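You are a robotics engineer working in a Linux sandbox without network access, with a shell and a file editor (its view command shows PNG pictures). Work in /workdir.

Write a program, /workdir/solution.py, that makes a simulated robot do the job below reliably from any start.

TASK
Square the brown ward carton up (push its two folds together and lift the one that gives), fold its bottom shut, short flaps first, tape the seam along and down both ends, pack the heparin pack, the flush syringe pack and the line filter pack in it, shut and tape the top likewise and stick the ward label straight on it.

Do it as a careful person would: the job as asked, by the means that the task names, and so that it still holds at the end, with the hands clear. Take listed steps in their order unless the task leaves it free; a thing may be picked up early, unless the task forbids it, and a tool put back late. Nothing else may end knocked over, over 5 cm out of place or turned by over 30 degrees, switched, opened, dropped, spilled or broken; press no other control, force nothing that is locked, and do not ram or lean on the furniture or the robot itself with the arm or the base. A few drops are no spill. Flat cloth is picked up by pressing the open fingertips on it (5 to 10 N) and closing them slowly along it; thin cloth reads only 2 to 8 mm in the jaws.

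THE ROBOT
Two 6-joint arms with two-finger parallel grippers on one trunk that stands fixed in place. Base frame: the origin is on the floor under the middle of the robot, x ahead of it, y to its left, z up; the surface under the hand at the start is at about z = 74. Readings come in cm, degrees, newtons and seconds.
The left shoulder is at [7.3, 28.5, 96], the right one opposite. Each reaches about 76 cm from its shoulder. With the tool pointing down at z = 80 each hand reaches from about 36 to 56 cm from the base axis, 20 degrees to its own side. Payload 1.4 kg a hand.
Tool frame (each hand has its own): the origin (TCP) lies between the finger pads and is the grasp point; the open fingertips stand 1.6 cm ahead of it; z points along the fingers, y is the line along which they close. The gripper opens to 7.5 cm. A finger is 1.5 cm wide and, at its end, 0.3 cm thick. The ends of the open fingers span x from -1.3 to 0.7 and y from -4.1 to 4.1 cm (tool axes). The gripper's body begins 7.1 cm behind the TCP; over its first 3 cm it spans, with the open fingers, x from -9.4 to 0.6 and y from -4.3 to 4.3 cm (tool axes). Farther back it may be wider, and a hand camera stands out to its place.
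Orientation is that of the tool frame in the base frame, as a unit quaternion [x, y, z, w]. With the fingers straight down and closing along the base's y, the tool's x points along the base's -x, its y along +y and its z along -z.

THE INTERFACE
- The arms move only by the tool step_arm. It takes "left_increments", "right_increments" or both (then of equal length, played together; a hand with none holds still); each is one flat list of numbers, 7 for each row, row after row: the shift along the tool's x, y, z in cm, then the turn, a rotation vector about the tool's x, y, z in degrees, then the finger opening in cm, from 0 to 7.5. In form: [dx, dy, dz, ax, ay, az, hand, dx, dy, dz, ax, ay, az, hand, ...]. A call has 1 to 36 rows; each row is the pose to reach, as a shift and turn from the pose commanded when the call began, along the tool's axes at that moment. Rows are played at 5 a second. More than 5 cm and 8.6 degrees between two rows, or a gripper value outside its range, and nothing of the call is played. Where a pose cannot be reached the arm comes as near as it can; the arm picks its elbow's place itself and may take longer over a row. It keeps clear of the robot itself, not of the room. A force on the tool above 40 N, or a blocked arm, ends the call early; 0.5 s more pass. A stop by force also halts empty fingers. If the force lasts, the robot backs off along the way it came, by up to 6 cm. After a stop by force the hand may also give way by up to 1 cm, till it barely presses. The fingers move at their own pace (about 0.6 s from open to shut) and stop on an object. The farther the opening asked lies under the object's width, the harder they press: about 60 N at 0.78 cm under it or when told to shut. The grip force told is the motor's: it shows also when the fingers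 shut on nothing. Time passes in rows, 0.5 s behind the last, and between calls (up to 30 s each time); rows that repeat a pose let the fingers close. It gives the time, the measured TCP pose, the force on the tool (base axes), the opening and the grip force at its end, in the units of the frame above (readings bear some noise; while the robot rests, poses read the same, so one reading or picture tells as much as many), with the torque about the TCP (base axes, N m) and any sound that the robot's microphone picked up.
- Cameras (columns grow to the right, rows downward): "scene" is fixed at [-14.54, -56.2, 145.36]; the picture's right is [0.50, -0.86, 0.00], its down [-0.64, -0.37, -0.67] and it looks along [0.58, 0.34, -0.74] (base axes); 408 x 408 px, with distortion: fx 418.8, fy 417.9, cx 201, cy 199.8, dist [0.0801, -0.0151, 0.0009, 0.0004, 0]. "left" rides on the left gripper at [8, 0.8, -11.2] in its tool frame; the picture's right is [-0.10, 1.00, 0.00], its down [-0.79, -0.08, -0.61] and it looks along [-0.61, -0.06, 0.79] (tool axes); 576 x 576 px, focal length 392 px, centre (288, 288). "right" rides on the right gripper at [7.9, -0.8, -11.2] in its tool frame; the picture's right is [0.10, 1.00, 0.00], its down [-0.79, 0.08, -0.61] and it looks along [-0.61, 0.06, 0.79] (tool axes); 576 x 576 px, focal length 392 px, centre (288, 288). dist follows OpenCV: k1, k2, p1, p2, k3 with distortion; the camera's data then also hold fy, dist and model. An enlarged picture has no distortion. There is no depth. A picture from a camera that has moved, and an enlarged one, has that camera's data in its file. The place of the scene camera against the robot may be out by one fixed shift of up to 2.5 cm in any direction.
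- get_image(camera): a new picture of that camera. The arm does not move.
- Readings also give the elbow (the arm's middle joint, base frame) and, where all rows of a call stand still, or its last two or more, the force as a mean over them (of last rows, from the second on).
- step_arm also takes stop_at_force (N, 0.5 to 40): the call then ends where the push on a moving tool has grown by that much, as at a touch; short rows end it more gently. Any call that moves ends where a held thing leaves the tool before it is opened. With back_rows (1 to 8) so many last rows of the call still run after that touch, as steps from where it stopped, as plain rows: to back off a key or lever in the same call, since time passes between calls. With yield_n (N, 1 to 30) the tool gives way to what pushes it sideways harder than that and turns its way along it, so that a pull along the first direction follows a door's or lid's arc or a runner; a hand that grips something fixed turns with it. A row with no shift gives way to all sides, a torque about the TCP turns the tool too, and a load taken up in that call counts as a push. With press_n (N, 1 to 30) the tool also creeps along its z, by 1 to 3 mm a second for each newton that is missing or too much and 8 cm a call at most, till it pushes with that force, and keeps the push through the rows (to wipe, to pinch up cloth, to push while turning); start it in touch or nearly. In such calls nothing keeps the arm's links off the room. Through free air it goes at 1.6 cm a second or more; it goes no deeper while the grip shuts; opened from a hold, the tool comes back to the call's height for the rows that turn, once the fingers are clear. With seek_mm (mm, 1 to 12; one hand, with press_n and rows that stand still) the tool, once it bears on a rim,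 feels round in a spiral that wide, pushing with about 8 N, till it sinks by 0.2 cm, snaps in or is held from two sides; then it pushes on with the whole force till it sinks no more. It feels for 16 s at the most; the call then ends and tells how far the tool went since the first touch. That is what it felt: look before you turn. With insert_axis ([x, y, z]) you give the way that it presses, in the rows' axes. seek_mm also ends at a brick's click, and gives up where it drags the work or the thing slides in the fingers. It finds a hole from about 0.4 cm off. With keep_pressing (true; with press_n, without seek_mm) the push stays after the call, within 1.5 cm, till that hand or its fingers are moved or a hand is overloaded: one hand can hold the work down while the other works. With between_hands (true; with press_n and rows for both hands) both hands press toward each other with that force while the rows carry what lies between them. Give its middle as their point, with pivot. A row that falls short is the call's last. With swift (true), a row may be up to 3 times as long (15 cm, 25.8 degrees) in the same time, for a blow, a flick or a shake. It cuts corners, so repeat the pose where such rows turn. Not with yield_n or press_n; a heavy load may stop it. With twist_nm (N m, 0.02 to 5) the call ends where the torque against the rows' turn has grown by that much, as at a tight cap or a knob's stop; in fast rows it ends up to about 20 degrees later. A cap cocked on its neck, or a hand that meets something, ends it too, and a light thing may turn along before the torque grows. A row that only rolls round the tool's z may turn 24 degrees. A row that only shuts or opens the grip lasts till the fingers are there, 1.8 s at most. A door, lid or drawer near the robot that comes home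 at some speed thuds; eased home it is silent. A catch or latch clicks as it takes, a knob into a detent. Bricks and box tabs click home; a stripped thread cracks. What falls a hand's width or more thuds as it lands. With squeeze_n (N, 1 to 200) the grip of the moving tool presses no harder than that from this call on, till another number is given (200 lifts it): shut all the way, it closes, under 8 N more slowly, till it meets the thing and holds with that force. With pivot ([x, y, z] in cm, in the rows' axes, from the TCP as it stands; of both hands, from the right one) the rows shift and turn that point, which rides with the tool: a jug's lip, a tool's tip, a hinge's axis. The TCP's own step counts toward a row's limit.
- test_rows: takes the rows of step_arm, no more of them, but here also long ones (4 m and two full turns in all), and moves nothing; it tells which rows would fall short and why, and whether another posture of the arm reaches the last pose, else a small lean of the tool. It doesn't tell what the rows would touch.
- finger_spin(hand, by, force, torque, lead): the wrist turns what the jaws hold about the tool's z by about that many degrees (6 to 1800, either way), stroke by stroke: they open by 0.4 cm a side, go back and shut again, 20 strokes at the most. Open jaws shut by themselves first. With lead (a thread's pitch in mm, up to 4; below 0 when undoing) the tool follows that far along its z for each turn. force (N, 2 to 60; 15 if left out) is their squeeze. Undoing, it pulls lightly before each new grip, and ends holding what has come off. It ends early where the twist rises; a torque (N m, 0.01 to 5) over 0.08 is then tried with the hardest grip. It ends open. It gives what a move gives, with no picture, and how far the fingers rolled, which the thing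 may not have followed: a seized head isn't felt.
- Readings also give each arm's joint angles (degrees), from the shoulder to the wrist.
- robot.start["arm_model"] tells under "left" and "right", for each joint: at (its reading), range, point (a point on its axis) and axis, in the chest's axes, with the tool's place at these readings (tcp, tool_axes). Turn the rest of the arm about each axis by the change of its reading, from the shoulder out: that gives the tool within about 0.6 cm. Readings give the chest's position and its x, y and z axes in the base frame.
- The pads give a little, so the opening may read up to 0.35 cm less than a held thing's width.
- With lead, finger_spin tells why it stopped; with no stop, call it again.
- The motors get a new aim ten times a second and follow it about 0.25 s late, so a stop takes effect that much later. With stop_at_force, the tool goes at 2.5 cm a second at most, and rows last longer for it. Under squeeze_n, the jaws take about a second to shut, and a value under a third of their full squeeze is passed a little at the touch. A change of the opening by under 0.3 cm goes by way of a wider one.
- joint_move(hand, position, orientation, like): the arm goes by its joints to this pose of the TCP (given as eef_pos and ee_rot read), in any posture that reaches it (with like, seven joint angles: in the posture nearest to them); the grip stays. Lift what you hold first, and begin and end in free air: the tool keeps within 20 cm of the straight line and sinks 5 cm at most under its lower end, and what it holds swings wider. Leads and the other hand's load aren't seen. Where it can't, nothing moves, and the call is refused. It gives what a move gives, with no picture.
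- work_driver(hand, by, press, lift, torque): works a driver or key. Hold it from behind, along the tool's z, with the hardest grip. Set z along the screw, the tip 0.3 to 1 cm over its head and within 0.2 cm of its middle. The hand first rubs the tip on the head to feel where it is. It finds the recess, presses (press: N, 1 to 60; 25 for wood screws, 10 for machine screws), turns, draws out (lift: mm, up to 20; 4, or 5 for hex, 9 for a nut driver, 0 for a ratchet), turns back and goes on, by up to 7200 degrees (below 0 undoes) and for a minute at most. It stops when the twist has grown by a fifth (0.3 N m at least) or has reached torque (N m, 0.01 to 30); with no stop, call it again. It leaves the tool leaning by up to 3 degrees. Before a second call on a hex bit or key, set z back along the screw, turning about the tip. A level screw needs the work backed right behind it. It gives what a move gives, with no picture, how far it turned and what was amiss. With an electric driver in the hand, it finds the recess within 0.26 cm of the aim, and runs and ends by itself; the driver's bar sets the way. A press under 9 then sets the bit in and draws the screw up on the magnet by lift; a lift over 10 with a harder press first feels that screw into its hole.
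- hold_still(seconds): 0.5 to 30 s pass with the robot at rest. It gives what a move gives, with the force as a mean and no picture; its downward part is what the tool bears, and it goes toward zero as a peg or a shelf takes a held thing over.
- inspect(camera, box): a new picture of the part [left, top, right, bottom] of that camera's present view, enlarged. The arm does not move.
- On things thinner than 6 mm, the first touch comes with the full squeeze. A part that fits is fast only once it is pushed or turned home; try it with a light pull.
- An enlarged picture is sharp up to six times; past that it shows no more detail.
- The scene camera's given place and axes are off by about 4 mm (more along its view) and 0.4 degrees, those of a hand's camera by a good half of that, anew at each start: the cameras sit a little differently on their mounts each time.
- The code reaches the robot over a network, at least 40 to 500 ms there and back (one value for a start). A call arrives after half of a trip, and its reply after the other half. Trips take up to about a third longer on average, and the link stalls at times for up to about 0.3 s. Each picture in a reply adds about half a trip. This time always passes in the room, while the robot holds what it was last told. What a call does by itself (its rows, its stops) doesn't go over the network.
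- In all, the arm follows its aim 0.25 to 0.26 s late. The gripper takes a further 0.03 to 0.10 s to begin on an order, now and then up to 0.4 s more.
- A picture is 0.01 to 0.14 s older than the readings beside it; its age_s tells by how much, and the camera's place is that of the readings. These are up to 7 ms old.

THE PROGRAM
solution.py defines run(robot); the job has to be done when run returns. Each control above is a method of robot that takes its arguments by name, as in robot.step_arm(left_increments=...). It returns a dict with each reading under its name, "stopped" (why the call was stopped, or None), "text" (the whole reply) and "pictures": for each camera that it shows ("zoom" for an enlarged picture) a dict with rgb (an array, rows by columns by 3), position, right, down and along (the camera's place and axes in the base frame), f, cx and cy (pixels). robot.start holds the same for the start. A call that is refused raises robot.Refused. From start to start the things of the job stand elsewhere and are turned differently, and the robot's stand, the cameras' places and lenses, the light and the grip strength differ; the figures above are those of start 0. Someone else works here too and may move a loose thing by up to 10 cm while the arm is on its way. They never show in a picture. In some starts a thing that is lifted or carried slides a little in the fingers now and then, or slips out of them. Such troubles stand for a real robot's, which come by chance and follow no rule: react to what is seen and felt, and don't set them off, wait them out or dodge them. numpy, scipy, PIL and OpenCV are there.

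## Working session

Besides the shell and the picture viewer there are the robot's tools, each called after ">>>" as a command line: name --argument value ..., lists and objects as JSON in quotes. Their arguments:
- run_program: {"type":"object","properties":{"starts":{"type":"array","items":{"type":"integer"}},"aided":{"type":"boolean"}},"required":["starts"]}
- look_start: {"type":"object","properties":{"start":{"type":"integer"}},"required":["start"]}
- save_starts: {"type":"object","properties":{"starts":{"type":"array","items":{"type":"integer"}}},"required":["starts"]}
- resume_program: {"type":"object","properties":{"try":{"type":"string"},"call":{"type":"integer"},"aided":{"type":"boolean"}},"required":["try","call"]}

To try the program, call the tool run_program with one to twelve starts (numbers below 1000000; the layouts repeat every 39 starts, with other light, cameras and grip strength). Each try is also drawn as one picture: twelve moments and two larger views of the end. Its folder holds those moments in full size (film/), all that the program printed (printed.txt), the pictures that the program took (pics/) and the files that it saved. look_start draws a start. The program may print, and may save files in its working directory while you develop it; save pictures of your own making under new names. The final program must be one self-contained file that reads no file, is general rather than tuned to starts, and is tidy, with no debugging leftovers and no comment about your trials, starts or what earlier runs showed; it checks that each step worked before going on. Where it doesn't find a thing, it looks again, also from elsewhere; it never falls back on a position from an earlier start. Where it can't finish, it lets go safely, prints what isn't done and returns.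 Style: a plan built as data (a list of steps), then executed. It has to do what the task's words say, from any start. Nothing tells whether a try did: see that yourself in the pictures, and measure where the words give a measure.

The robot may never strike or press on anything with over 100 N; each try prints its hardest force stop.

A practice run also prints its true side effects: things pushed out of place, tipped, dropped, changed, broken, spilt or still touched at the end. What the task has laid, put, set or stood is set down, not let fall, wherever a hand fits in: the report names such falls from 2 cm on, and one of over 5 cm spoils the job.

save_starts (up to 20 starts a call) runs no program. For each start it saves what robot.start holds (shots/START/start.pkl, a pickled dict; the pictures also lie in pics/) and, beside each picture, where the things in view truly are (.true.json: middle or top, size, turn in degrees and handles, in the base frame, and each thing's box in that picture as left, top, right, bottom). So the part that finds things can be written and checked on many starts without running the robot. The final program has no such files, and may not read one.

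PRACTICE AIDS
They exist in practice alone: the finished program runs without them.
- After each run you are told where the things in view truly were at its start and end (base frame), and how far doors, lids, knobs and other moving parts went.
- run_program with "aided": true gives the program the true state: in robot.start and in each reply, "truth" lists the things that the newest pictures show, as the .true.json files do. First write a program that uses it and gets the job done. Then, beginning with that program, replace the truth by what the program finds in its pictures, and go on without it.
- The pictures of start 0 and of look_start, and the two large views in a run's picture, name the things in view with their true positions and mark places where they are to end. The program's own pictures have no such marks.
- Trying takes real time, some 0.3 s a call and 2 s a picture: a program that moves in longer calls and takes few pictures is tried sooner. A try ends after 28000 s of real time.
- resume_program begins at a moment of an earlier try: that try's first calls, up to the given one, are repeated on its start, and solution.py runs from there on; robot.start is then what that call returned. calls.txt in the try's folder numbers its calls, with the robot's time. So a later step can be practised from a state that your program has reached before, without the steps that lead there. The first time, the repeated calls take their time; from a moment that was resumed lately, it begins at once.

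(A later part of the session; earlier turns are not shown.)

```bash
cd /workdir; wc -l src/*.py dev/*.py; cat src/a_geometry.py src/b_driver.py
```

```text
   256 src/a_geometry.py
   167 src/b_driver.py
   143 src/c_room.py
   244 src/d_vision.py
   204 src/e_things.py
   163 src/f_scene.py
    95 src/g_slide.py
   227 src/h_square.py
   115 src/i_fold.py
   208 src/j_tape.py
    69 src/k_turn.py
    40 dev/dry.py
    60 dev/fake.py
    85 dev/harness.py
    24 dev/p1.py
     4 dev/r1.py
     6 dev/v3.py
    20 dev/v4.py
  2130 total
from copy import copy
from functools import lru_cache
from itertools import product

import cv2
import numpy as np
from scipy.linalg import block_diag
from scipy.spatial.distance import cdist

# ---------------------------------------------------------------- geometry (cm, degrees, newtons)

X, Y, Z = np.eye(3)
ZERO = np.zeros(3)
TABLE = 74.0


def unit(v):
    v = np.asarray(v, float)
    return v / np.linalg.norm(v)


def cross(a, b):
    return np.array([a[1] * b[2] - a[2] * b[1], a[2] * b[0] - a[0] * b[2], a[0] * b[1] - a[1] * b[0]])


def sin(deg):
    return np.sin(np.radians(deg))


def cos(deg):
    return np.cos(np.radians(deg))


def wrap(deg, period=360):
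    return (deg + period / 2) % period - period / 2


def bearing(v):
    return np.degrees(np.arctan2(v[1], v[0]))


def heading(azimuth, elevation=0):
    return np.array([cos(azimuth) * cos(elevation), sin(azimuth) * cos(elevation), sin(elevation)])


def turn(vector):
    """Rotation matrix of a rotation vector."""
    return cv2.Rodrigues(np.radians(np.asarray(vector, float)))[0]


def turn_vector(R):
    return np.degrees(cv2.Rodrigues(np.ascontiguousarray(R))[0].ravel())


def axes(z, x=None, y=None):
    """A frame with this z axis, and its x or y axis as near as can be to the given one."""
    z = unit(z)
    if x is None:
        x = cross(y, z)
    x = unit(x - z * np.dot(x, z))
    return np.column_stack([x, cross(z, x), z])


class Pose:
    def __init__(self, p=ZERO, R=np.eye(3)):
        self.p, self.R = np.array(p, float), np.array(R, float)

    def __matmul__(self, other):
        return Pose(self.at(other.p), self.R @ other.R)

    def __add__(self, shift):
        return Pose(self.p + shift, self.R)

    def __sub__(self, shift):
        return Pose(self.p - shift, self.R)

    def at(self, *points):
        """Local points in the outer frame."""
        return np.asarray(points[0] if len(points) == 1 else points, float) @ self.R.T + self.p

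    def local(self, points):
        return (np.asarray(points, float) - self.p) @ self.R

    def inverse(self):
        return Pose(-self.p @ self.R, self.R.T)

    def turned(self, vector, about):
        R = turn(vector)
        return Pose(about + R @ (self.p - about), R @ self.R)

    def toward(self, other, share):
        return Pose(self.p + (other.p - self.p) * share, self.R @ turn(turn_vector(self.R.T @ other.R) * share))

    def gap(self, other):
        return np.linalg.norm(other.p - self.p), np.linalg.norm(turn_vector(self.R.T @ other.R))

    @property
    def yaw(self):
        return bearing(self.R[:, 0])


def level(x, y, z, yaw):
    return Pose([x, y, z], turn(Z * yaw))


def placing(point, R, at):
    """The pose with axes R whose local point 'at' lies on the given point."""
    return Pose(point - R @ at, R)


# ---------------------------------------------------------------- the arms

SIDE = {'left': 1, 'right': -1}
OTHER = {'left': 'right', 'right': 'left'}
LIMITS = np.array([[-148, 173], [-88, 118], [2, 175], [-88, 88], [2, 178], [-118, 118]], float)
STIFFNESS = np.array([400, 400, 300, 14, 14, 10.0])
FLANGE = np.array([[0, 0, 1], [0, 1, 0], [-1, 0, 0]], float)
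OPEN = 7.5
TIP = np.array([-0.3, 0, 1.6])


def shoulder(hand):
    return np.array([6, 30 * SIDE[hand], 96.0])


def forward(hand, q):
    """The tool's pose, and the places of shoulder, elbow and both wrist joints."""
    s = SIDE[hand]
    R = turn(Z * -s * q[0])
    joints = [shoulder(hand) + R @ [2, 0, 0]]
    for angle, link in ((q[1], [0, 0, 26.4]), (q[2] - 90, [24.5, 0, 6]), (q[3], [7.4, 0, 0])):
        R = R @ turn(Y * angle)
        joints.append(joints[-1] + R @ link)
    R = R @ turn(Z * s * (q[4] - 90)) @ turn(X * -s * q[5])
    return Pose(joints[-1] + R @ [16.63, 0, -4.4], R @ FLANGE), joints


def inverse(hand, pose):
    """Joint angles for a pose, and how many degrees they keep from their ends (below 0: out of reach)."""
    s, upper, fore = SIDE[hand], 26.4, 25.22
    w = pose.at(-4.4, 0, -16.63) - shoulder(hand)
    azimuth = bearing(w)
    R = turn(Z * -azimuth) @ pose.R @ FLANGE.T
    yaw = np.degrees(np.arcsin(np.clip(R[1, 0], -1, 1)))
    pitch = (bearing([R[0, 0], -R[2, 0]]) + 90) % 360 - 90
    R = turn(Z * -yaw) @ turn(Y * -pitch) @ R
    out, up = np.hypot(w[0], w[1]) - 2 - 7.4 * cos(pitch), w[2] + 7.4 * sin(pitch)
    span = np.hypot(out, up)
    bend = np.degrees(np.arccos(np.clip((span ** 2 - upper ** 2 - fore ** 2) / (2 * upper * fore), -1, 1)))
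    lean = bearing([up, out]) - bearing([upper + fore * cos(bend), fore * sin(bend)])
    q = np.array([-s * azimuth, lean, bend + 13.76, pitch - lean - bend + 76.24, 90 + s * yaw, -s * bearing(R[1:, 1])])
    return q, min((q - LIMITS[:, 0]).min(), (LIMITS[:, 1] - q).min(), 8 * (upper + fore - span))


def jacobian(hand, q):
    """Shift and turn of the tool for one degree of each joint."""
    here = forward(hand, q)[0]
    moved = [forward(hand, q + step)[0] for step in np.eye(6) * 0.05]
    return np.array([np.r_[m.p - here.p, turn_vector(m.R @ here.R.T)] for m in moved]).T / 0.05


def pushing(hand, pose, force, at=TIP, twist=ZERO):
    """The pose to command so that the soft arm, standing at 'pose', pushes with this force at a point of the tool."""
    q = inverse(hand, pose)[0]
    torque = jacobian(hand, q).T @ np.r_[np.asarray(force) * 0.573, cross(pose.R @ at, force) * 0.01 + twist]
    return forward(hand, q + np.degrees(torque / STIFFNESS))[0]


@lru_cache(64)
def hand_balls(opening):
    """Balls (x, y, z, radius) in the tool frame that fill fingers, gripper and camera."""
    finger = [(-0.3, 0.15, 1.4, 0.2), (0.2, 0.3, 0, 0.4), (-1.2, 0.3, 0, 0.4), (0.1, 0.5, -2.7, 0.5), (-3, 0.6, -1.8, 0.6),
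              (-5.2, 0.5, -3.2, 0.5), (-3, 1, -4, 1), (0, 0.6, -5.6, 0.6), (-8.8, 0.6, -6, 0.6), (-4.4, 1.1, -5.6, 1.2)]
    balls = [(x, s * (opening / 2 + y), z, r) for x, y, z, r in finger for s in (1, -1)]
    balls += [(x, y, -8.6, 1.6) for x in (-7.9, -4.4, -0.9) for y in (-2.8, 0, 2.8)]
    return np.array(balls + [(-4.4, 0, -12.5, 3.3), (2, 0, -11.8, 1.2), (5, 0, -11.8, 1.2), (8.6, 0, -12, 2.3)])


def carried(pose, balls):
    return np.column_stack([pose.at(balls[:, :3]), balls[:, 3]])


def arm_balls(hand, pose, opening, q=None):
    """Balls in the base frame that fill the hand and the arm."""
    root, elbow, pitch, yaw = forward(hand, inverse(hand, pose)[0] if q is None else q)[1]
    links = [(*yaw, 3.9), (*pitch, 4)] + [(*(pitch + (elbow - pitch) * share), 3.5) for share in (0.25, 0.5, 0.75, 1)]
    links += [(*(root + (elbow - root) * share), 4.5) for share in (0.55, 0.78)]
    return np.vstack([carried(pose, hand_balls(opening)), links])


def between(one, other):
    return (cdist(one[:, :3], other[:, :3]) - one[:, None, 3] - other[None, :, 3]).min()


CUBE = np.array([[x, y, z] for x in (-0.5, 0.5) for y in (-0.5, 0.5) for z in (-0.5, 0.5)])


class Box:
    def __init__(self, pose, size):
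        self.pose, self.size = pose, np.array(size, float)

    def corners(self):
        return self.pose.at(CUBE * self.size)

    def hides(self, eye, points):
        """Which of the points lie behind the box as seen from the eye."""
        start = self.pose.local(eye)
        ray = self.pose.local(points) - start + 1e-9
        one, two = (-self.size / 2 - start) / ray, (self.size / 2 - start) / ray
        enters, leaves = np.minimum(one, two).max(axis=1), np.maximum(one, two).min(axis=1)
        return (enters < leaves) & (leaves > 0) & (enters < 1 - 0.6 / np.linalg.norm(ray, axis=1))

    def balls(self, step=3):
        """Balls that roughly fill the box."""
        radius = min(self.size.min(), step) / 2
        ticks = [np.linspace(radius - side / 2, side / 2 - radius, 1 + int(np.ceil((side - 2 * radius) / step))) for side in self.size]
        return carried(self.pose, np.array([(*point, radius) for point in product(*ticks)]))


class Drum(Box):
    """A cylinder about the z axis."""
    RING = np.array([[cos(a) / 2, sin(a) / 2, z] for a in range(0, 360, 15) for z in (-0.5, 0.5)])

    def corners(self):
        return self.pose.at(self.RING * self.size)

    def balls(self, step=3):
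        radius = min(self.size.min(), step) / 2
        return carried(self.pose, np.insert(self.RING[::3] * (self.size - 2 * radius), 3, radius, axis=1))


class Obstacles:
    """Named boxes, to measure the distance to."""

    def __init__(self, boxes, skip=()):
        self.names = [name for name in boxes if not any(word in name for word in skip)]
        self.R = np.array([boxes[name].pose.R for name in self.names])
        self.p = np.array([boxes[name].pose.p for name in self.names])[:, None]
        self.half = np.array([boxes[name].size / 2 for name in self.names])[:, None]
        self.round = np.array([type(boxes[name]) is Drum for name in self.names])

    def gaps(self, balls):
        """The distance from each box to each ball."""
        local = np.abs((balls[:, :3] - self.p) @ self.R)
        local[self.round, :, :2] = np.linalg.norm(local[self.round, :, :2], axis=2, keepdims=True) * [1, 0]
        beyond = local - self.half
        return np.linalg.norm(np.maximum(beyond, 0), axis=2) + np.minimum(beyond.max(axis=2), 0) - balls[:, 3]

    def nearest(self, balls):
        return min(zip(self.gaps(balls).min(axis=1), self.names))


TRUNK = {'crossbar': Box(Pose([4.25, 0, 81.7]), (26.5, 88, 8.5)),
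         'mast': Box(Pose([-3, 0, 120]), (10, 10, 80)),
         'left base': Box(Pose([6, 30, 91]), (12, 12, 16)),
         'right base': Box(Pose([6, -30, 91]), (12, 12, 16))}


# ---------------------------------------------------------------- moving the arms

class Trouble(Exception):
    """A step did not go as planned."""


class Calibration:
    """How far each arm truly stands from its readings: six joints, the camera's mount (turn, shift) and the arm's foot."""
    PART = {'left': slice(0, 15), 'right': slice(15, 30)}
    AT_FIRST = np.tile([1.5, 1, 1, 2.5, 2.5, 2.5] + [0.3] * 3 + [0.25] * 3 + [0.3] * 3, 2)
    DRIFT = np.tile([0.06] * 3 + [0.15] * 3 + [0] * 6 + [0.04] * 3, 2)
    EACH_VIEW = np.array([0.35] * 3 + [0.15] * 3)

    def __init__(self):
        self.offset, self.doubt = np.zeros(30), np.diag(self.AT_FIRST ** 2)

    def true(self, hand, pose, sign=1):
        """The true pose for one that is read; with sign -1, the other way round."""
        offset, q = sign * self.offset[self.PART[hand]], inverse(hand, pose)[0]
        read, true = forward(hand, q)[0], forward(hand, q + offset[:6])[0]
        return Pose(pose.p + true.p - read.p + offset[12:], true.R @ read.R.T @ pose.R)

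    def mount(self, hand, given):
        offset = self.offset[self.PART[hand]]
        return Pose(given.p + offset[9:12], turn(offset[6:9]) @ given.R)

    def slopes(self, hand, tool, camera):
        """How each offset turns a camera about the tool's point, and shifts it."""
        lever = np.radians([cross(axis, tool.p - camera.p) for axis in tool.R.T]).T
        none, slopes = np.zeros((3, 3)), np.zeros((6, 30))
        slopes[:, self.PART[hand]] = np.hstack([np.roll(jacobian(hand, inverse(hand, tool)[0]), 3, axis=0),
                                                np.block([[tool.R, none, none], [lever, tool.R, np.eye(3)]])])
        return slopes


class Arms:
    """Plays paths of (pose, opening) on the robot and keeps track of what was commanded. All poses are true ones."""

    def __init__(self, robot):
        self.robot, self.reading, self.calibration = robot, robot.start, Calibration()
        self.sent = {hand: self.read(hand) for hand in SIDE}
        self.command, self.lag = dict(self.sent), {hand: Pose() for hand in SIDE}
        self.opening = {hand: min(OPEN, self.width(hand) + 0.1) for hand in SIDE}

    def read(self, hand):
        return Pose(self.reading[hand + '_eef_pos'], forward(hand, np.delete(self.reading[hand + '_joint angles'], 2))[0].R)

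    def pose(self, hand):
        return self.calibration.true(hand, self.read(hand))

    def width(self, hand):
        return self.reading[hand + '_gripper_width']

    def call(self, name, **arguments):
        reply = getattr(self.robot, name)(**arguments)
        if 'left_eef_pos' in reply:
            self.reading = reply
        return reply

    def for_motors(self, hand, pose):
        lag = self.lag[hand]
        pose = self.calibration.true(hand, Pose(pose.p + lag.p, lag.R @ pose.R), -1)
        q, margin = inverse(hand, pose)
        if margin < -12:
            raise Trouble('the %s hand does not reach that far' % hand)
        return pose if margin > 1 else forward(hand, np.clip(q, LIMITS[:, 0] + 1, LIMITS[:, 1] - 1))[0]

    def take_stock(self, hand):
        """Works out anew which true pose the motors have been sent to."""
        pose, lag = self.calibration.true(hand, self.sent[hand]), self.lag[hand]
        self.command[hand] = Pose(pose.p - lag.p, lag.R.T @ pose.R)

    def rows(self, paths):
        """The paths for the motors, at equal length and in steps that one row can take; short ones where the arms are close."""
        rows, last = {hand: [] for hand in paths}, dict(self.sent)
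        for k in range(max(map(len, paths.values()))):
            step = {hand: path[min(k, len(path) - 1)] for hand, path in paths.items()}
            ahead = {**last, **{hand: self.for_motors(hand, pose) for hand, (pose, _) in step.items()}}
            close = between(*(arm_balls(hand, ahead[hand], OPEN) for hand in SIDE)) < 8
            count = 1 + int(max((np.array(last[hand].gap(ahead[hand])) / ((1.6, 5.2) if close else (4.7, 8.2))).max() for hand in step))
            for hand, (_, opening) in step.items():
                rows[hand] += [(last[hand].toward(ahead[hand], (n + 1) / count), opening) for n in range(count)]
            last = ahead
        return rows

    def increments(self, hand, rows):
        sent = self.sent[hand]
        return [round(float(number), 4) for pose, opening in rows for number in (*sent.local(pose.p), *turn_vector(sent.R.T @ pose.R), opening)]

    def play(self, paths, **options):
        """Plays one path for each named hand, together. Returns what was said of it."""
        rows, text = self.rows(paths), ''
        for first in range(0, max(map(len, rows.values())), 36):
            parts = {hand: path[first:first + 36] for hand, path in rows.items()}
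            reply = self.call('step_arm', **options, **{hand + '_increments': self.increments(hand, part) for hand, part in parts.items()})
            text += reply['text']
            short = [line for line in reply['text'].splitlines() if 'out of reach' in line]
            for hand, part in parts.items():
                self.sent[hand], self.opening[hand] = part[-1]
                if reply['stopped'] or any(line.startswith(hand) for line in short):
                    self.sent[hand], self.lag[hand] = self.read(hand), Pose()
                self.take_stock(hand)
            if reply['stopped'] or short:
                raise Trouble(reply['stopped'] or short[0])
        self.command.update({hand: path[-1][0] for hand, path in paths.items()})
        return text

    def line(self, hand, *goals, opening=None, speed=3.0, spin=7.0, rows=1):
        """A path of straight pieces from the commanded pose through the goals."""
        path, start = [], self.command[hand]
        opening = self.opening[hand] if opening is None else opening
        for goal in goals:
            length, angle = start.gap(goal)
            count = int(np.ceil(max(rows, length / speed, angle / spin)))
            path += [(start.toward(goal, (k + 1) / count), opening) for k in range(count)]
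            start = goal
        return path

    def swing(self, hand, *goals, opening=None):
        """A path through the goals along which the joints turn evenly."""
        path, start = [], self.command[hand]
        opening = self.opening[hand] if opening is None else opening
        for goal in goals:
            q0, q1 = inverse(hand, start)[0], inverse(hand, goal)[0]
            count = 1
            while True:
                poses = [start] + [forward(hand, q0 + (q1 - q0) * k / count)[0] for k in range(1, count)] + [goal]
                worst = max(max(a.gap(b)[0] / 4.2, a.gap(b)[1] / 7.8) for a, b in zip(poses, poses[1:]))
                if worst <= 1:
                    break
                if count > 150:
                    raise Trouble('no smooth way for the %s hand' % hand)
                count = int(np.ceil(count * worst))
            path += [(pose, opening) for pose in poses[1:]]
            start = goal
        return path

    def move(self, hand, *goals, opening=None, speed=3.0, spin=7.0, rows=1, **options):
        return self.play({hand: self.line(hand, *goals, opening=opening, speed=speed, spin=spin, rows=rows)}, **options)

    def grip(self, hand, opening, squeeze=200):
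        self.play({hand: [(self.command[hand], opening)] * 4}, squeeze_n=squeeze)
        return self.width(hand)

    def settle(self, *hands, within=0.15, tries=2):
        """Takes out what the soft joints lag behind the command."""
        for _ in range(tries):
            if all(max(np.array(self.pose(hand).gap(self.command[hand])) / (1, 10)) < within for hand in hands):
                break
            for hand in hands:
                now, goal, lag = self.pose(hand), self.command[hand], self.lag[hand]
                self.lag[hand] = Pose(lag.p + goal.p - now.p, goal.R @ now.R.T @ lag.R)
            self.play({hand: self.line(hand, self.command[hand]) for hand in hands})

    def touch(self, hand, pose, way, at=TIP):
        """Feels along the way for a surface that is expected at this pose. Returns how much farther on it lies."""
        before = (self.pose(hand).at(at) - pose.at(at)) @ way
        for depth in np.arange(0.2, 2.7, 0.4):
            self.move(hand, pose + way * depth, speed=0.5)
            reached = (self.pose(hand).at(at) - pose.at(at)) @ way
            print('   touch', round(depth, 1), round(reached, 2), end='')  #dev
            if reached < depth - 0.45 and reached < before + 0.15:
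                return reached
            before = reached
        raise Trouble('the %s hand felt nothing where it should have touched' % hand)
```

```bash
cd /workdir; cat src/c_room.py src/e_things.py
```

```text
# ---------------------------------------------------------------- keeping clear of things

def pointing(azimuth, pitch, roll=0):
    """Tool axes for fingers that point this far below the horizon; without roll the camera hangs under them."""
    return axes(heading(azimuth, -pitch), x=heading(azimuth, -pitch - 90)) @ turn(Z * roll)


def radial(hand, point):
    return bearing(point - shoulder(hand))


def post(hand, azimuth, reach, height, pitch, roll=0):
    return Pose(shoulder(hand) * [1, 1, 0] + heading(azimuth) * reach + Z * height, pointing(azimuth, pitch, roll))


def postures(hand, point, swings, pitches, rolls=(0,), pitch=None):
    """Tool axes for work at a point, each with a cost for how far it is from the plainest."""
    pitch = np.mean(pitches) if pitch is None else pitch
    return [(abs(a) * 0.008 + abs(p - pitch) * 0.015 + abs(r) * 0.004, pointing(radial(hand, point) + a, p, r))
            for a, p, r in product(swings, pitches, rolls)]


REST = {'left': post('left', -38, 20, 98, 96), 'right': post('right', -60, 20, 98, 96)}
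EMPTY = np.zeros((0, 4))


class Mover(Arms):
    """Chooses postures and ways that keep clear of the boxes in self.things."""

    def __init__(self, robot):
        super().__init__(robot)
        self.things, self.load = {}, {hand: EMPTY for hand in SIDE}

    def balls(self, hand, pose=None, opening=None, q=None):
        pose, opening = pose or self.command[hand], self.opening[hand] if opening is None else opening
        return np.vstack([arm_balls(hand, pose, opening, q), carried(pose, self.load[hand])])

    def gauge(self, hand, opening=None, skip=(), other=None, extra=(), apart=1):
        """A function that gives the least clearance (cm) of the arm at some poses, and what limits it.

        Five degrees to a joint's end count as 1 cm, and so do 2.5 cm to the other arm beyond what they are to keep apart."""
        obstacles = Obstacles({**TRUNK, **self.things, **dict(extra), 'table': Box(Pose(Z * (TABLE - 10)), (400, 400, 20))}, skip)
        other = self.balls(OTHER[hand]) if other is None else other

        def room(poses, floor=-99):
            angles, least = [], (99, '')
            for pose in poses:
                q, margin = inverse(hand, pose)
                angles.append(q)
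                least = min(least, (margin / 5, 'reach'))
                if least[0] <= floor:
                    return least
            for pose, q in zip(poses, angles):
                balls = self.balls(hand, pose, opening, q)
                least = min(least, obstacles.nearest(balls), (99 if 'arm' in skip else (between(balls, other) - apart) / 2.5, 'arm'))
                if least[0] <= floor:
                    break
            return least
        return room

    def best(self, hand, choices, poses, enough=2.5, **options):
        """Of (cost, choice) pairs the one whose poses have the most room for their cost: (score, choice, room, limit)."""
        best, gauge = (-99, None, -99, 'reach'), self.gauge(hand, **options)
        for cost, choice in sorted(choices, key=lambda pair: pair[0]):
            if enough - cost <= best[0]:
                break
            room, limit = gauge(poses(choice), best[0] + cost)
            score = min(room, enough, 4 * room - 1.5) - cost
            if score > best[0]:
                best = score, choice, room, limit
        return best

    def too_close(self, hand, poses, opening):
        """Asks the robot about poses near the other arm. If it refuses them, returns the gap that they leave."""
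        opening, other = self.opening[hand] if opening is None else opening, self.balls(OTHER[hand])
        gaps = [between(arm_balls(hand, pose, opening), other) for pose in poses]
        rows = [(self.for_motors(hand, pose), opening) for pose, gap in zip(poses, gaps) if gap < 9]
        if rows and 'other arm' in self.call('test_rows', **{hand + '_increments': self.increments(hand, rows[::1 + len(rows) // 36])})['text']:
            return max(min(gaps), 0.1)
        return None

    def choose(self, hand, choices, poses, **options):
        apart = 1
        for _ in range(6):
            _, choice, room, limit = self.best(hand, choices, poses, apart=apart, **options)
            if room < 0.1:
                break
            refused = 'other' not in options and 'arm' not in options.get('skip', ()) and self.too_close(hand, poses(choice), options.get('opening'))
            if not refused:
                return choice
            apart = refused + 0.5
        raise Trouble('no room for the %s hand (%s)' % (hand, limit))

    def route(self, hand, goal, opening=None, skip=()):
        """A path to the goal that keeps clear of everything."""
        start = self.command[hand]
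        gauge = self.gauge(hand, max(self.opening[hand], opening or 0), skip)
        want = min(2.5, gauge([start, goal])[0] - 0.3)

        def raised(pose, up, back):
            return pose + (Z * up - pose.R[:, 2] * back)

        lifts = [(0, 0), (5, 0), (0, 6), (6, 6), (12, 0), (12, 8), (20, 6)]
        ways = [(sum(a) + sum(b), [raised(p, *lift) for p, lift in ((start, a), (goal, b)) if any(lift)]) for a in lifts for b in lifts]
        ways = [way for _, way in sorted(ways, key=lambda pair: pair[0])]
        middle = (inverse(hand, start)[0] + inverse(hand, goal)[0]) / 2
        spread = np.random.default_rng(0).normal(size=(150, 6)) * [20, 25, 25, 25, 20, 30]
        for k, q in enumerate(np.clip(middle + spread, LIMITS[:, 0] + 15, LIMITS[:, 1] - 15)):
            way = ways[k % 25]
            ways.append(way[:1] + [forward(hand, q)[0]] + way[1:])
        best, score = None, -np.inf
        for way in ways:
            if way and gauge(way, max(score, 0))[0] <= max(score, 0):
                continue
            try:
                path = self.swing(hand, *way, goal, opening=opening)
            except Trouble:
                continue
            room = gauge([pose for pose, _ in path], score)[0]
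            if room > max(score, min(want, 0.5) - 1e-6) and not self.too_close(hand, [pose for pose, _ in path], opening):
                best, score = path, room
            if score >= want:
                break
        if best is None:
            raise Trouble('no free way for the %s hand (%s)' % (hand, gauge([start, goal])[1]))
        return best

    def travel(self, hand, goal, opening=None, skip=()):
        self.lag[hand] = Pose()
        self.take_stock(hand)
        if max(self.command[hand].gap(goal)) < 0.5 and opening in (None, self.opening[hand]):
            return
        self.play({hand: self.route(hand, goal, opening, skip)})

    def arrive(self, hand, goal, opening=None, skip=()):
        self.travel(hand, goal, opening, skip)
        self.settle(hand)

    def rest(self, *hands):
        for hand in hands:
            self.travel(hand, REST[hand])


# ---------------------------------------------------------------- the things of the job, as (colour, box) parts about a foot on the table

PACKS = {'heparin pack': ('blue', (10, 5.2, 4.2)), 'flush syringe pack': ('green', (13, 4.6, 3.6)), 'line filter pack': ('red', (7.5, 5, 4))}
HUB = np.array([3.8, 0.8, 5.4])
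SHAPES = {
    'flat carton': [('card', Box(Pose([0, 0, 0.2]), (36.7, 25.3, 0.3))),
                    ('card', Box(Pose([-7.45, 0, 1.1]), (21.8, 25.3, 0.3))),
                    ('card', Box(Pose([10.95, 0, 0.85], turn(Y * 2)), (14.8, 25.3, 0.3)))],
    'tape gun': [('red', Box(Pose([-9.5, -1.75, 2.9]), (11.6, 2.2, 3.0))),
                 ('dark', Drum(Pose([14.15, -5, 2.9]), (2.4, 2.4, 5.2))),
                 ('tape', Box(level(11.0, -1.5, 2.9, -58), (6.6, 0.1, 4.8))),
                 ('tape', Drum(Pose(HUB - Z * 2.5), (10.5, 10.5, 4.8))),
                 ('red', Drum(Pose(HUB), (7, 7, 0.1)))],
    'ward label': [('dark', Box(Pose([0, 2.6, 3.7]), (11.6, 11.2, 7.4))),
                   ('white', Box(Pose([0, 0, 7.5]), (7.6, 11.4, 0.05)))],
    **{name: [('pack', Box(Pose(Z * size[2] / 2), size))] for name, (_, size) in PACKS.items()}}
BALLS = {name: np.vstack([box.balls() for _, box in parts]) for name, parts in SHAPES.items()}
MARKS = {'flat carton': ('card', 0.8), 'tape gun': ('red', HUB[2]), 'ward label': ('dark', 5),
         **{name: (colour, size[2] - 0.7) for name, (colour, size) in PACKS.items()}}


def foot(place):
    return level(place[0], place[1], TABLE, place[2])


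def parts_of(name, place):
    """The parts of a thing that has this pose, or lies at this (x, y, yaw)."""
    frame = place if isinstance(place, Pose) else foot(place)
    return [(colour, type(box)(frame @ box.pose, box.size)) for colour, box in SHAPES[name]]


class Cover:
    """Scores how well parts cover the pixels of their colours."""

    def __init__(self, views, colours, scale=4, screens=()):
        self.views, self.colours, self.scale = views, list(colours), scale
        self.evidence = [[view.evidence(colour, scale, screens) for colour in self.colours] for view in views]

    def sums(self, parts):
        """The evidence under the parts, and how many pixels that can be seen they cover."""
        total = area = 0
        corners = [box.corners() for _, box in parts]
        for view, evidence in zip(self.views, self.evidence):
            canvas = view.paint(corners, self.scale, [1 + self.colours.index(colour) for colour, _ in parts])
            left, top, width, height = cv2.boundingRect(canvas)
            window = np.s_[top:top + height, left:left + width]
            for k, layer in enumerate(evidence):
                under = layer[window][canvas[window] == k + 1]
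                total, area = total + under.sum(), area + np.abs(under).sum()
        return total, area


def blobs(views, colour, height):
    """The middles and areas (cm2) of the patches of a colour, taken to lie at this height over the table."""
    found = []
    for view in views:
        mask = cv2.morphologyEx(np.uint8(view.colour[colour] * view.open > 0.5), cv2.MORPH_OPEN, np.ones((2, 2)))
        _, _, stats, middles = cv2.connectedComponentsWithStats(mask)
        for pixels, middle in zip(stats[1:, 4], middles[1:]):
            if pixels > 12:
                here, right, down = view.ground([middle, middle + [1, 0], middle + [0, 1]], TABLE + height)
                if np.linalg.norm(here - view.eye.p) < 80:
                    found.append((here, pixels * abs(cross(right - here, down - here)[2])))
    return sorted(found, key=lambda blob: -blob[1])


def search(views, name, allowed, guess=None, screens=()):
    """The place (x, y, yaw) at which a thing explains the pictures best, and the share of its pixels that agree."""
    colour, height = MARKS[name]
    least = {'card': 60, 'dark': 15}.get(colour, 12 if name == 'tape gun' else 0.4)
    seeds = []
    for spot, area in blobs(views, colour, height):
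        if area > least and allowed(spot) and all(np.linalg.norm(spot - seed) > 3 for seed in seeds):
            seeds.append(spot)
    anchor = HUB[:2] if name == 'tape gun' else np.zeros(2)
    cover = Cover(views, {colour for colour, _ in SHAPES[name]}, 2 if name in PACKS else 4, screens)

    def placed(values):
        return np.r_[values[:2] - turn(Z * values[2])[:2, :2] @ anchor, values[2]]

    def score(values):
        return cover.sums(parts_of(name, placed(values)))[0]

    period = 360 if name in ('tape gun', 'ward label') else 180
    starts = [(*seed[:2], yaw) for seed in seeds[:7] for yaw in range(0, period, 30)]
    tries = sorted((climb(score, start, (2.5, 2.5, 15), 1) for start in starts), key=lambda pair: -pair[0])[:6]
    starts = [values for _, values in tries] + ([] if guess is None else [np.r_[level(*guess[:2], 0, guess[2]).at(*anchor, 0)[:2], guess[2]]])
    best = None
    for total, values in (climb(score, start, (1.2, 1.2, 8), 3) for start in starts):
        parts = parts_of(name, placed(values))
        share = 0.5 + 0.5 * total / max(1, cover.sums(parts)[1])
        if name in PACKS:
            bands = [(view.colour[colour] * view.paint([parts[0][1].corners()])).sum() for view in views]
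            total *= min(1, sum(bands) / (0.04 * max(total, 1) * 4))
        askew = name == 'flat carton' and guess is not None and abs(wrap(values[2] - guess[2], 180)) > 50
        if total > 30 and allowed(values) and not askew and (best is None or total * share ** 4 > best[0]):
            best = total * share ** 4, placed(values), share
    return best and best[1:]


# ---------------------------------------------------------------- the table and what stands on it for good

CELL = 0.5
GRID = np.stack(np.meshgrid(np.arange(-30, 110, CELL), np.arange(-100, 70, CELL), [TABLE], indexing='ij'), axis=-1)[:, :, 0]


def floor_plan(views):
    """For each cell of the table's plane: whether any view shows bare table there, and whether any shows white."""
    bare, white = np.zeros((2, *GRID.shape[:2]), np.float32)
    for view in views:
        pixels = view.project(GRID)
        near = (view.eye.local(GRID)[..., 2] > 5) & (np.linalg.norm(GRID - view.camera.p, axis=2) < 80)
        for plan, colour in ((bare, 'table'), (white, 'white')):
            np.maximum(plan, sample(view.colour[colour] * view.open, pixels) * near, out=plan)
    bare = cv2.morphologyEx(np.uint8(bare > 0.6), cv2.MORPH_OPEN, np.ones((5, 5)))
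    _, patches, stats, _ = cv2.connectedComponentsWithStats(bare)
    bare = (stats[patches, 4] * CELL ** 2 > 80) & (patches > 0)
    return bare, (white > 0.5) & ~bare


class Desk:
    """The table's frame (x away from the robot, y to the left), its edges, the walls behind and to the left, and the leaflet."""

    def __init__(self, views, carton):
        bare, white = floor_plan(views)
        cells = GRID[bare]
        rim = GRID[bare & (cv2.dilate(np.uint8(white), np.ones((5, 5))) > 0)]

        def straight(yaw):
            return sum((rim @ axis > np.percentile(cells @ axis, 99.8) - 1.5).sum() for axis in (heading(yaw), heading(yaw + 90)))

        self.yaw = max(np.arange(-50, 51) + bearing(carton), key=straight)
        self.frame = level(0, 0, TABLE, self.yaw)
        (self.front, _, _), (self.back, self.left, _) = np.percentile(self.frame.local(cells), (0.1, 99.9), axis=0)
        self.boxes = {'left wall': Box(self.frame @ Pose([0, self.left + 21, 50]), (400, 40, 100)),
                      'back wall': Box(self.frame @ Pose([self.back + 21, 0, 50]), (40, 400, 100)),
                      'leaflet': self.leaflet(np.float32(white) - bare, self.frame.local([*carton[:2], 0]))}

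    def margin(self, points):
        """How far the points lie inside the table's edges."""
        x, y, _ = np.moveaxis(self.frame.local(points), -1, 0)
        return np.min([x - self.front, self.back - x, self.left - y], axis=0)

    def leaflet(self, whiteness, carton):
        """It stands like a tent behind the carton: a straight white foot with bare table before it and beside it."""
        spots = np.stack(np.meshgrid(*[np.arange(-26, 26.1, CELL)] * 2, [0], indexing='ij'), axis=-1)[:, :, 0]
        depth, side, _ = np.moveaxis(self.frame.local(GRID), 2, 0)
        possible = (depth < self.back - 8) & (depth > carton[0] + 10) & (abs(side - carton[1]) < 28)
        yaws, scores = np.arange(-24, 25, 3) + self.yaw, []
        for yaw in yaws:
            x, y, _ = np.moveaxis(spots @ turn(Z * yaw), 2, 0)
            kernel = np.where(abs(y) < 21, np.sign(x) * (abs(x) < 3), -1.0 * ((x > 0) & (x < 5) & (abs(y) < 25)))
            scores.append(cv2.filter2D(whiteness, -1, kernel / np.abs(kernel).sum()) * possible)
        k, i, j = np.unravel_index(np.argmax(scores), np.shape(scores))
        return Box(level(*GRID[i, j], yaws[k]) @ Pose(ZERO, turn(Y * 20)) @ Pose([8, 0, 10]), (16, 43, 37))


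# ---------------------------------------------------------------- the carton once it stands

WALLS = {'near': (0, 11, 15, 0), 'inner': (90, 7.5, 22, 0.4), 'far': (180, 11, 15, 0), 'outer': (270, 7.5, 22, 0.4)}
FLAP, CARD = 7.5, 0.35
ON_FLAPS, ON_BOTTOM = 17.8, 10.8
# For each flap: the hand that twists it in, how far, and its grips in the flap's frame with their costs.
PINCHES = {wall: ('right', 52, [(abs(lean - 20) * 0.01 + abs(along) * 0.05, Pose([0, along * s, 6], axes([0, s * sin(lean), -cos(lean)], y=-X * s)))
                                for lean in range(0, 41, 10) for along in (0, -2, -4)]) for wall, s in (('far', 1), ('near', -1))}
PINCHES.update({wall: ('left', 83, [(abs(pitch - 15) * 0.02, Pose([0, -9.3 * s, 5.8], turn(Z * -90 * s) @ pointing(180, pitch)))
                                    for pitch in range(0, 41, 5)]) for wall, s in (('inner', 1), ('outer', -1))})


class Carton:
    """Its frame lies on the upper rim, with x toward the end near the left arm and y toward the robot.

    The values are x, y, yaw, how far it is out of square, and how far the four upper flaps are folded in."""

    def __init__(self, values, height):
        self.values, self.height = np.array(values, float), height
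        self.frame = level(values[0], values[1], TABLE + height, values[2])
        self.folds = dict(zip(WALLS, self.values[4:]))

    def folded(self, **folds):
        return Carton([*self.values[:4], *{**self.folds, **folds}.values()], self.height)

    def hinge(self, wall):
        """A frame on the wall's upper hinge, with x outward."""
        yaw, distance, _, rise = WALLS[wall]
        to_middle, outward = (self.values[3], 0) if rise else (0, self.values[3])
        return self.frame @ level(*heading(yaw + to_middle)[:2] * distance, rise, yaw + outward)

    def flap(self, wall, fold=None):
        """The same frame turned with the flap, which runs along z."""
        return self.hinge(wall) @ Pose(ZERO, turn(Y * -(self.folds[wall] if fold is None else fold)))

    def boxes(self):
        boxes = {}
        for wall, (_, _, width, rise) in WALLS.items():
            tall = self.height + rise
            boxes['carton %s wall' % wall] = Box(self.hinge(wall) @ Pose(Z * -tall / 2), (CARD, width + 0.2, tall))
            boxes['carton %s flap' % wall] = Box(self.flap(wall) @ Pose(Z * (FLAP / 2 - 0.1)), (CARD, width - 0.6, FLAP))
        return boxes

    def parts(self):
        return [('card', box) for box in self.boxes().values()]
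```

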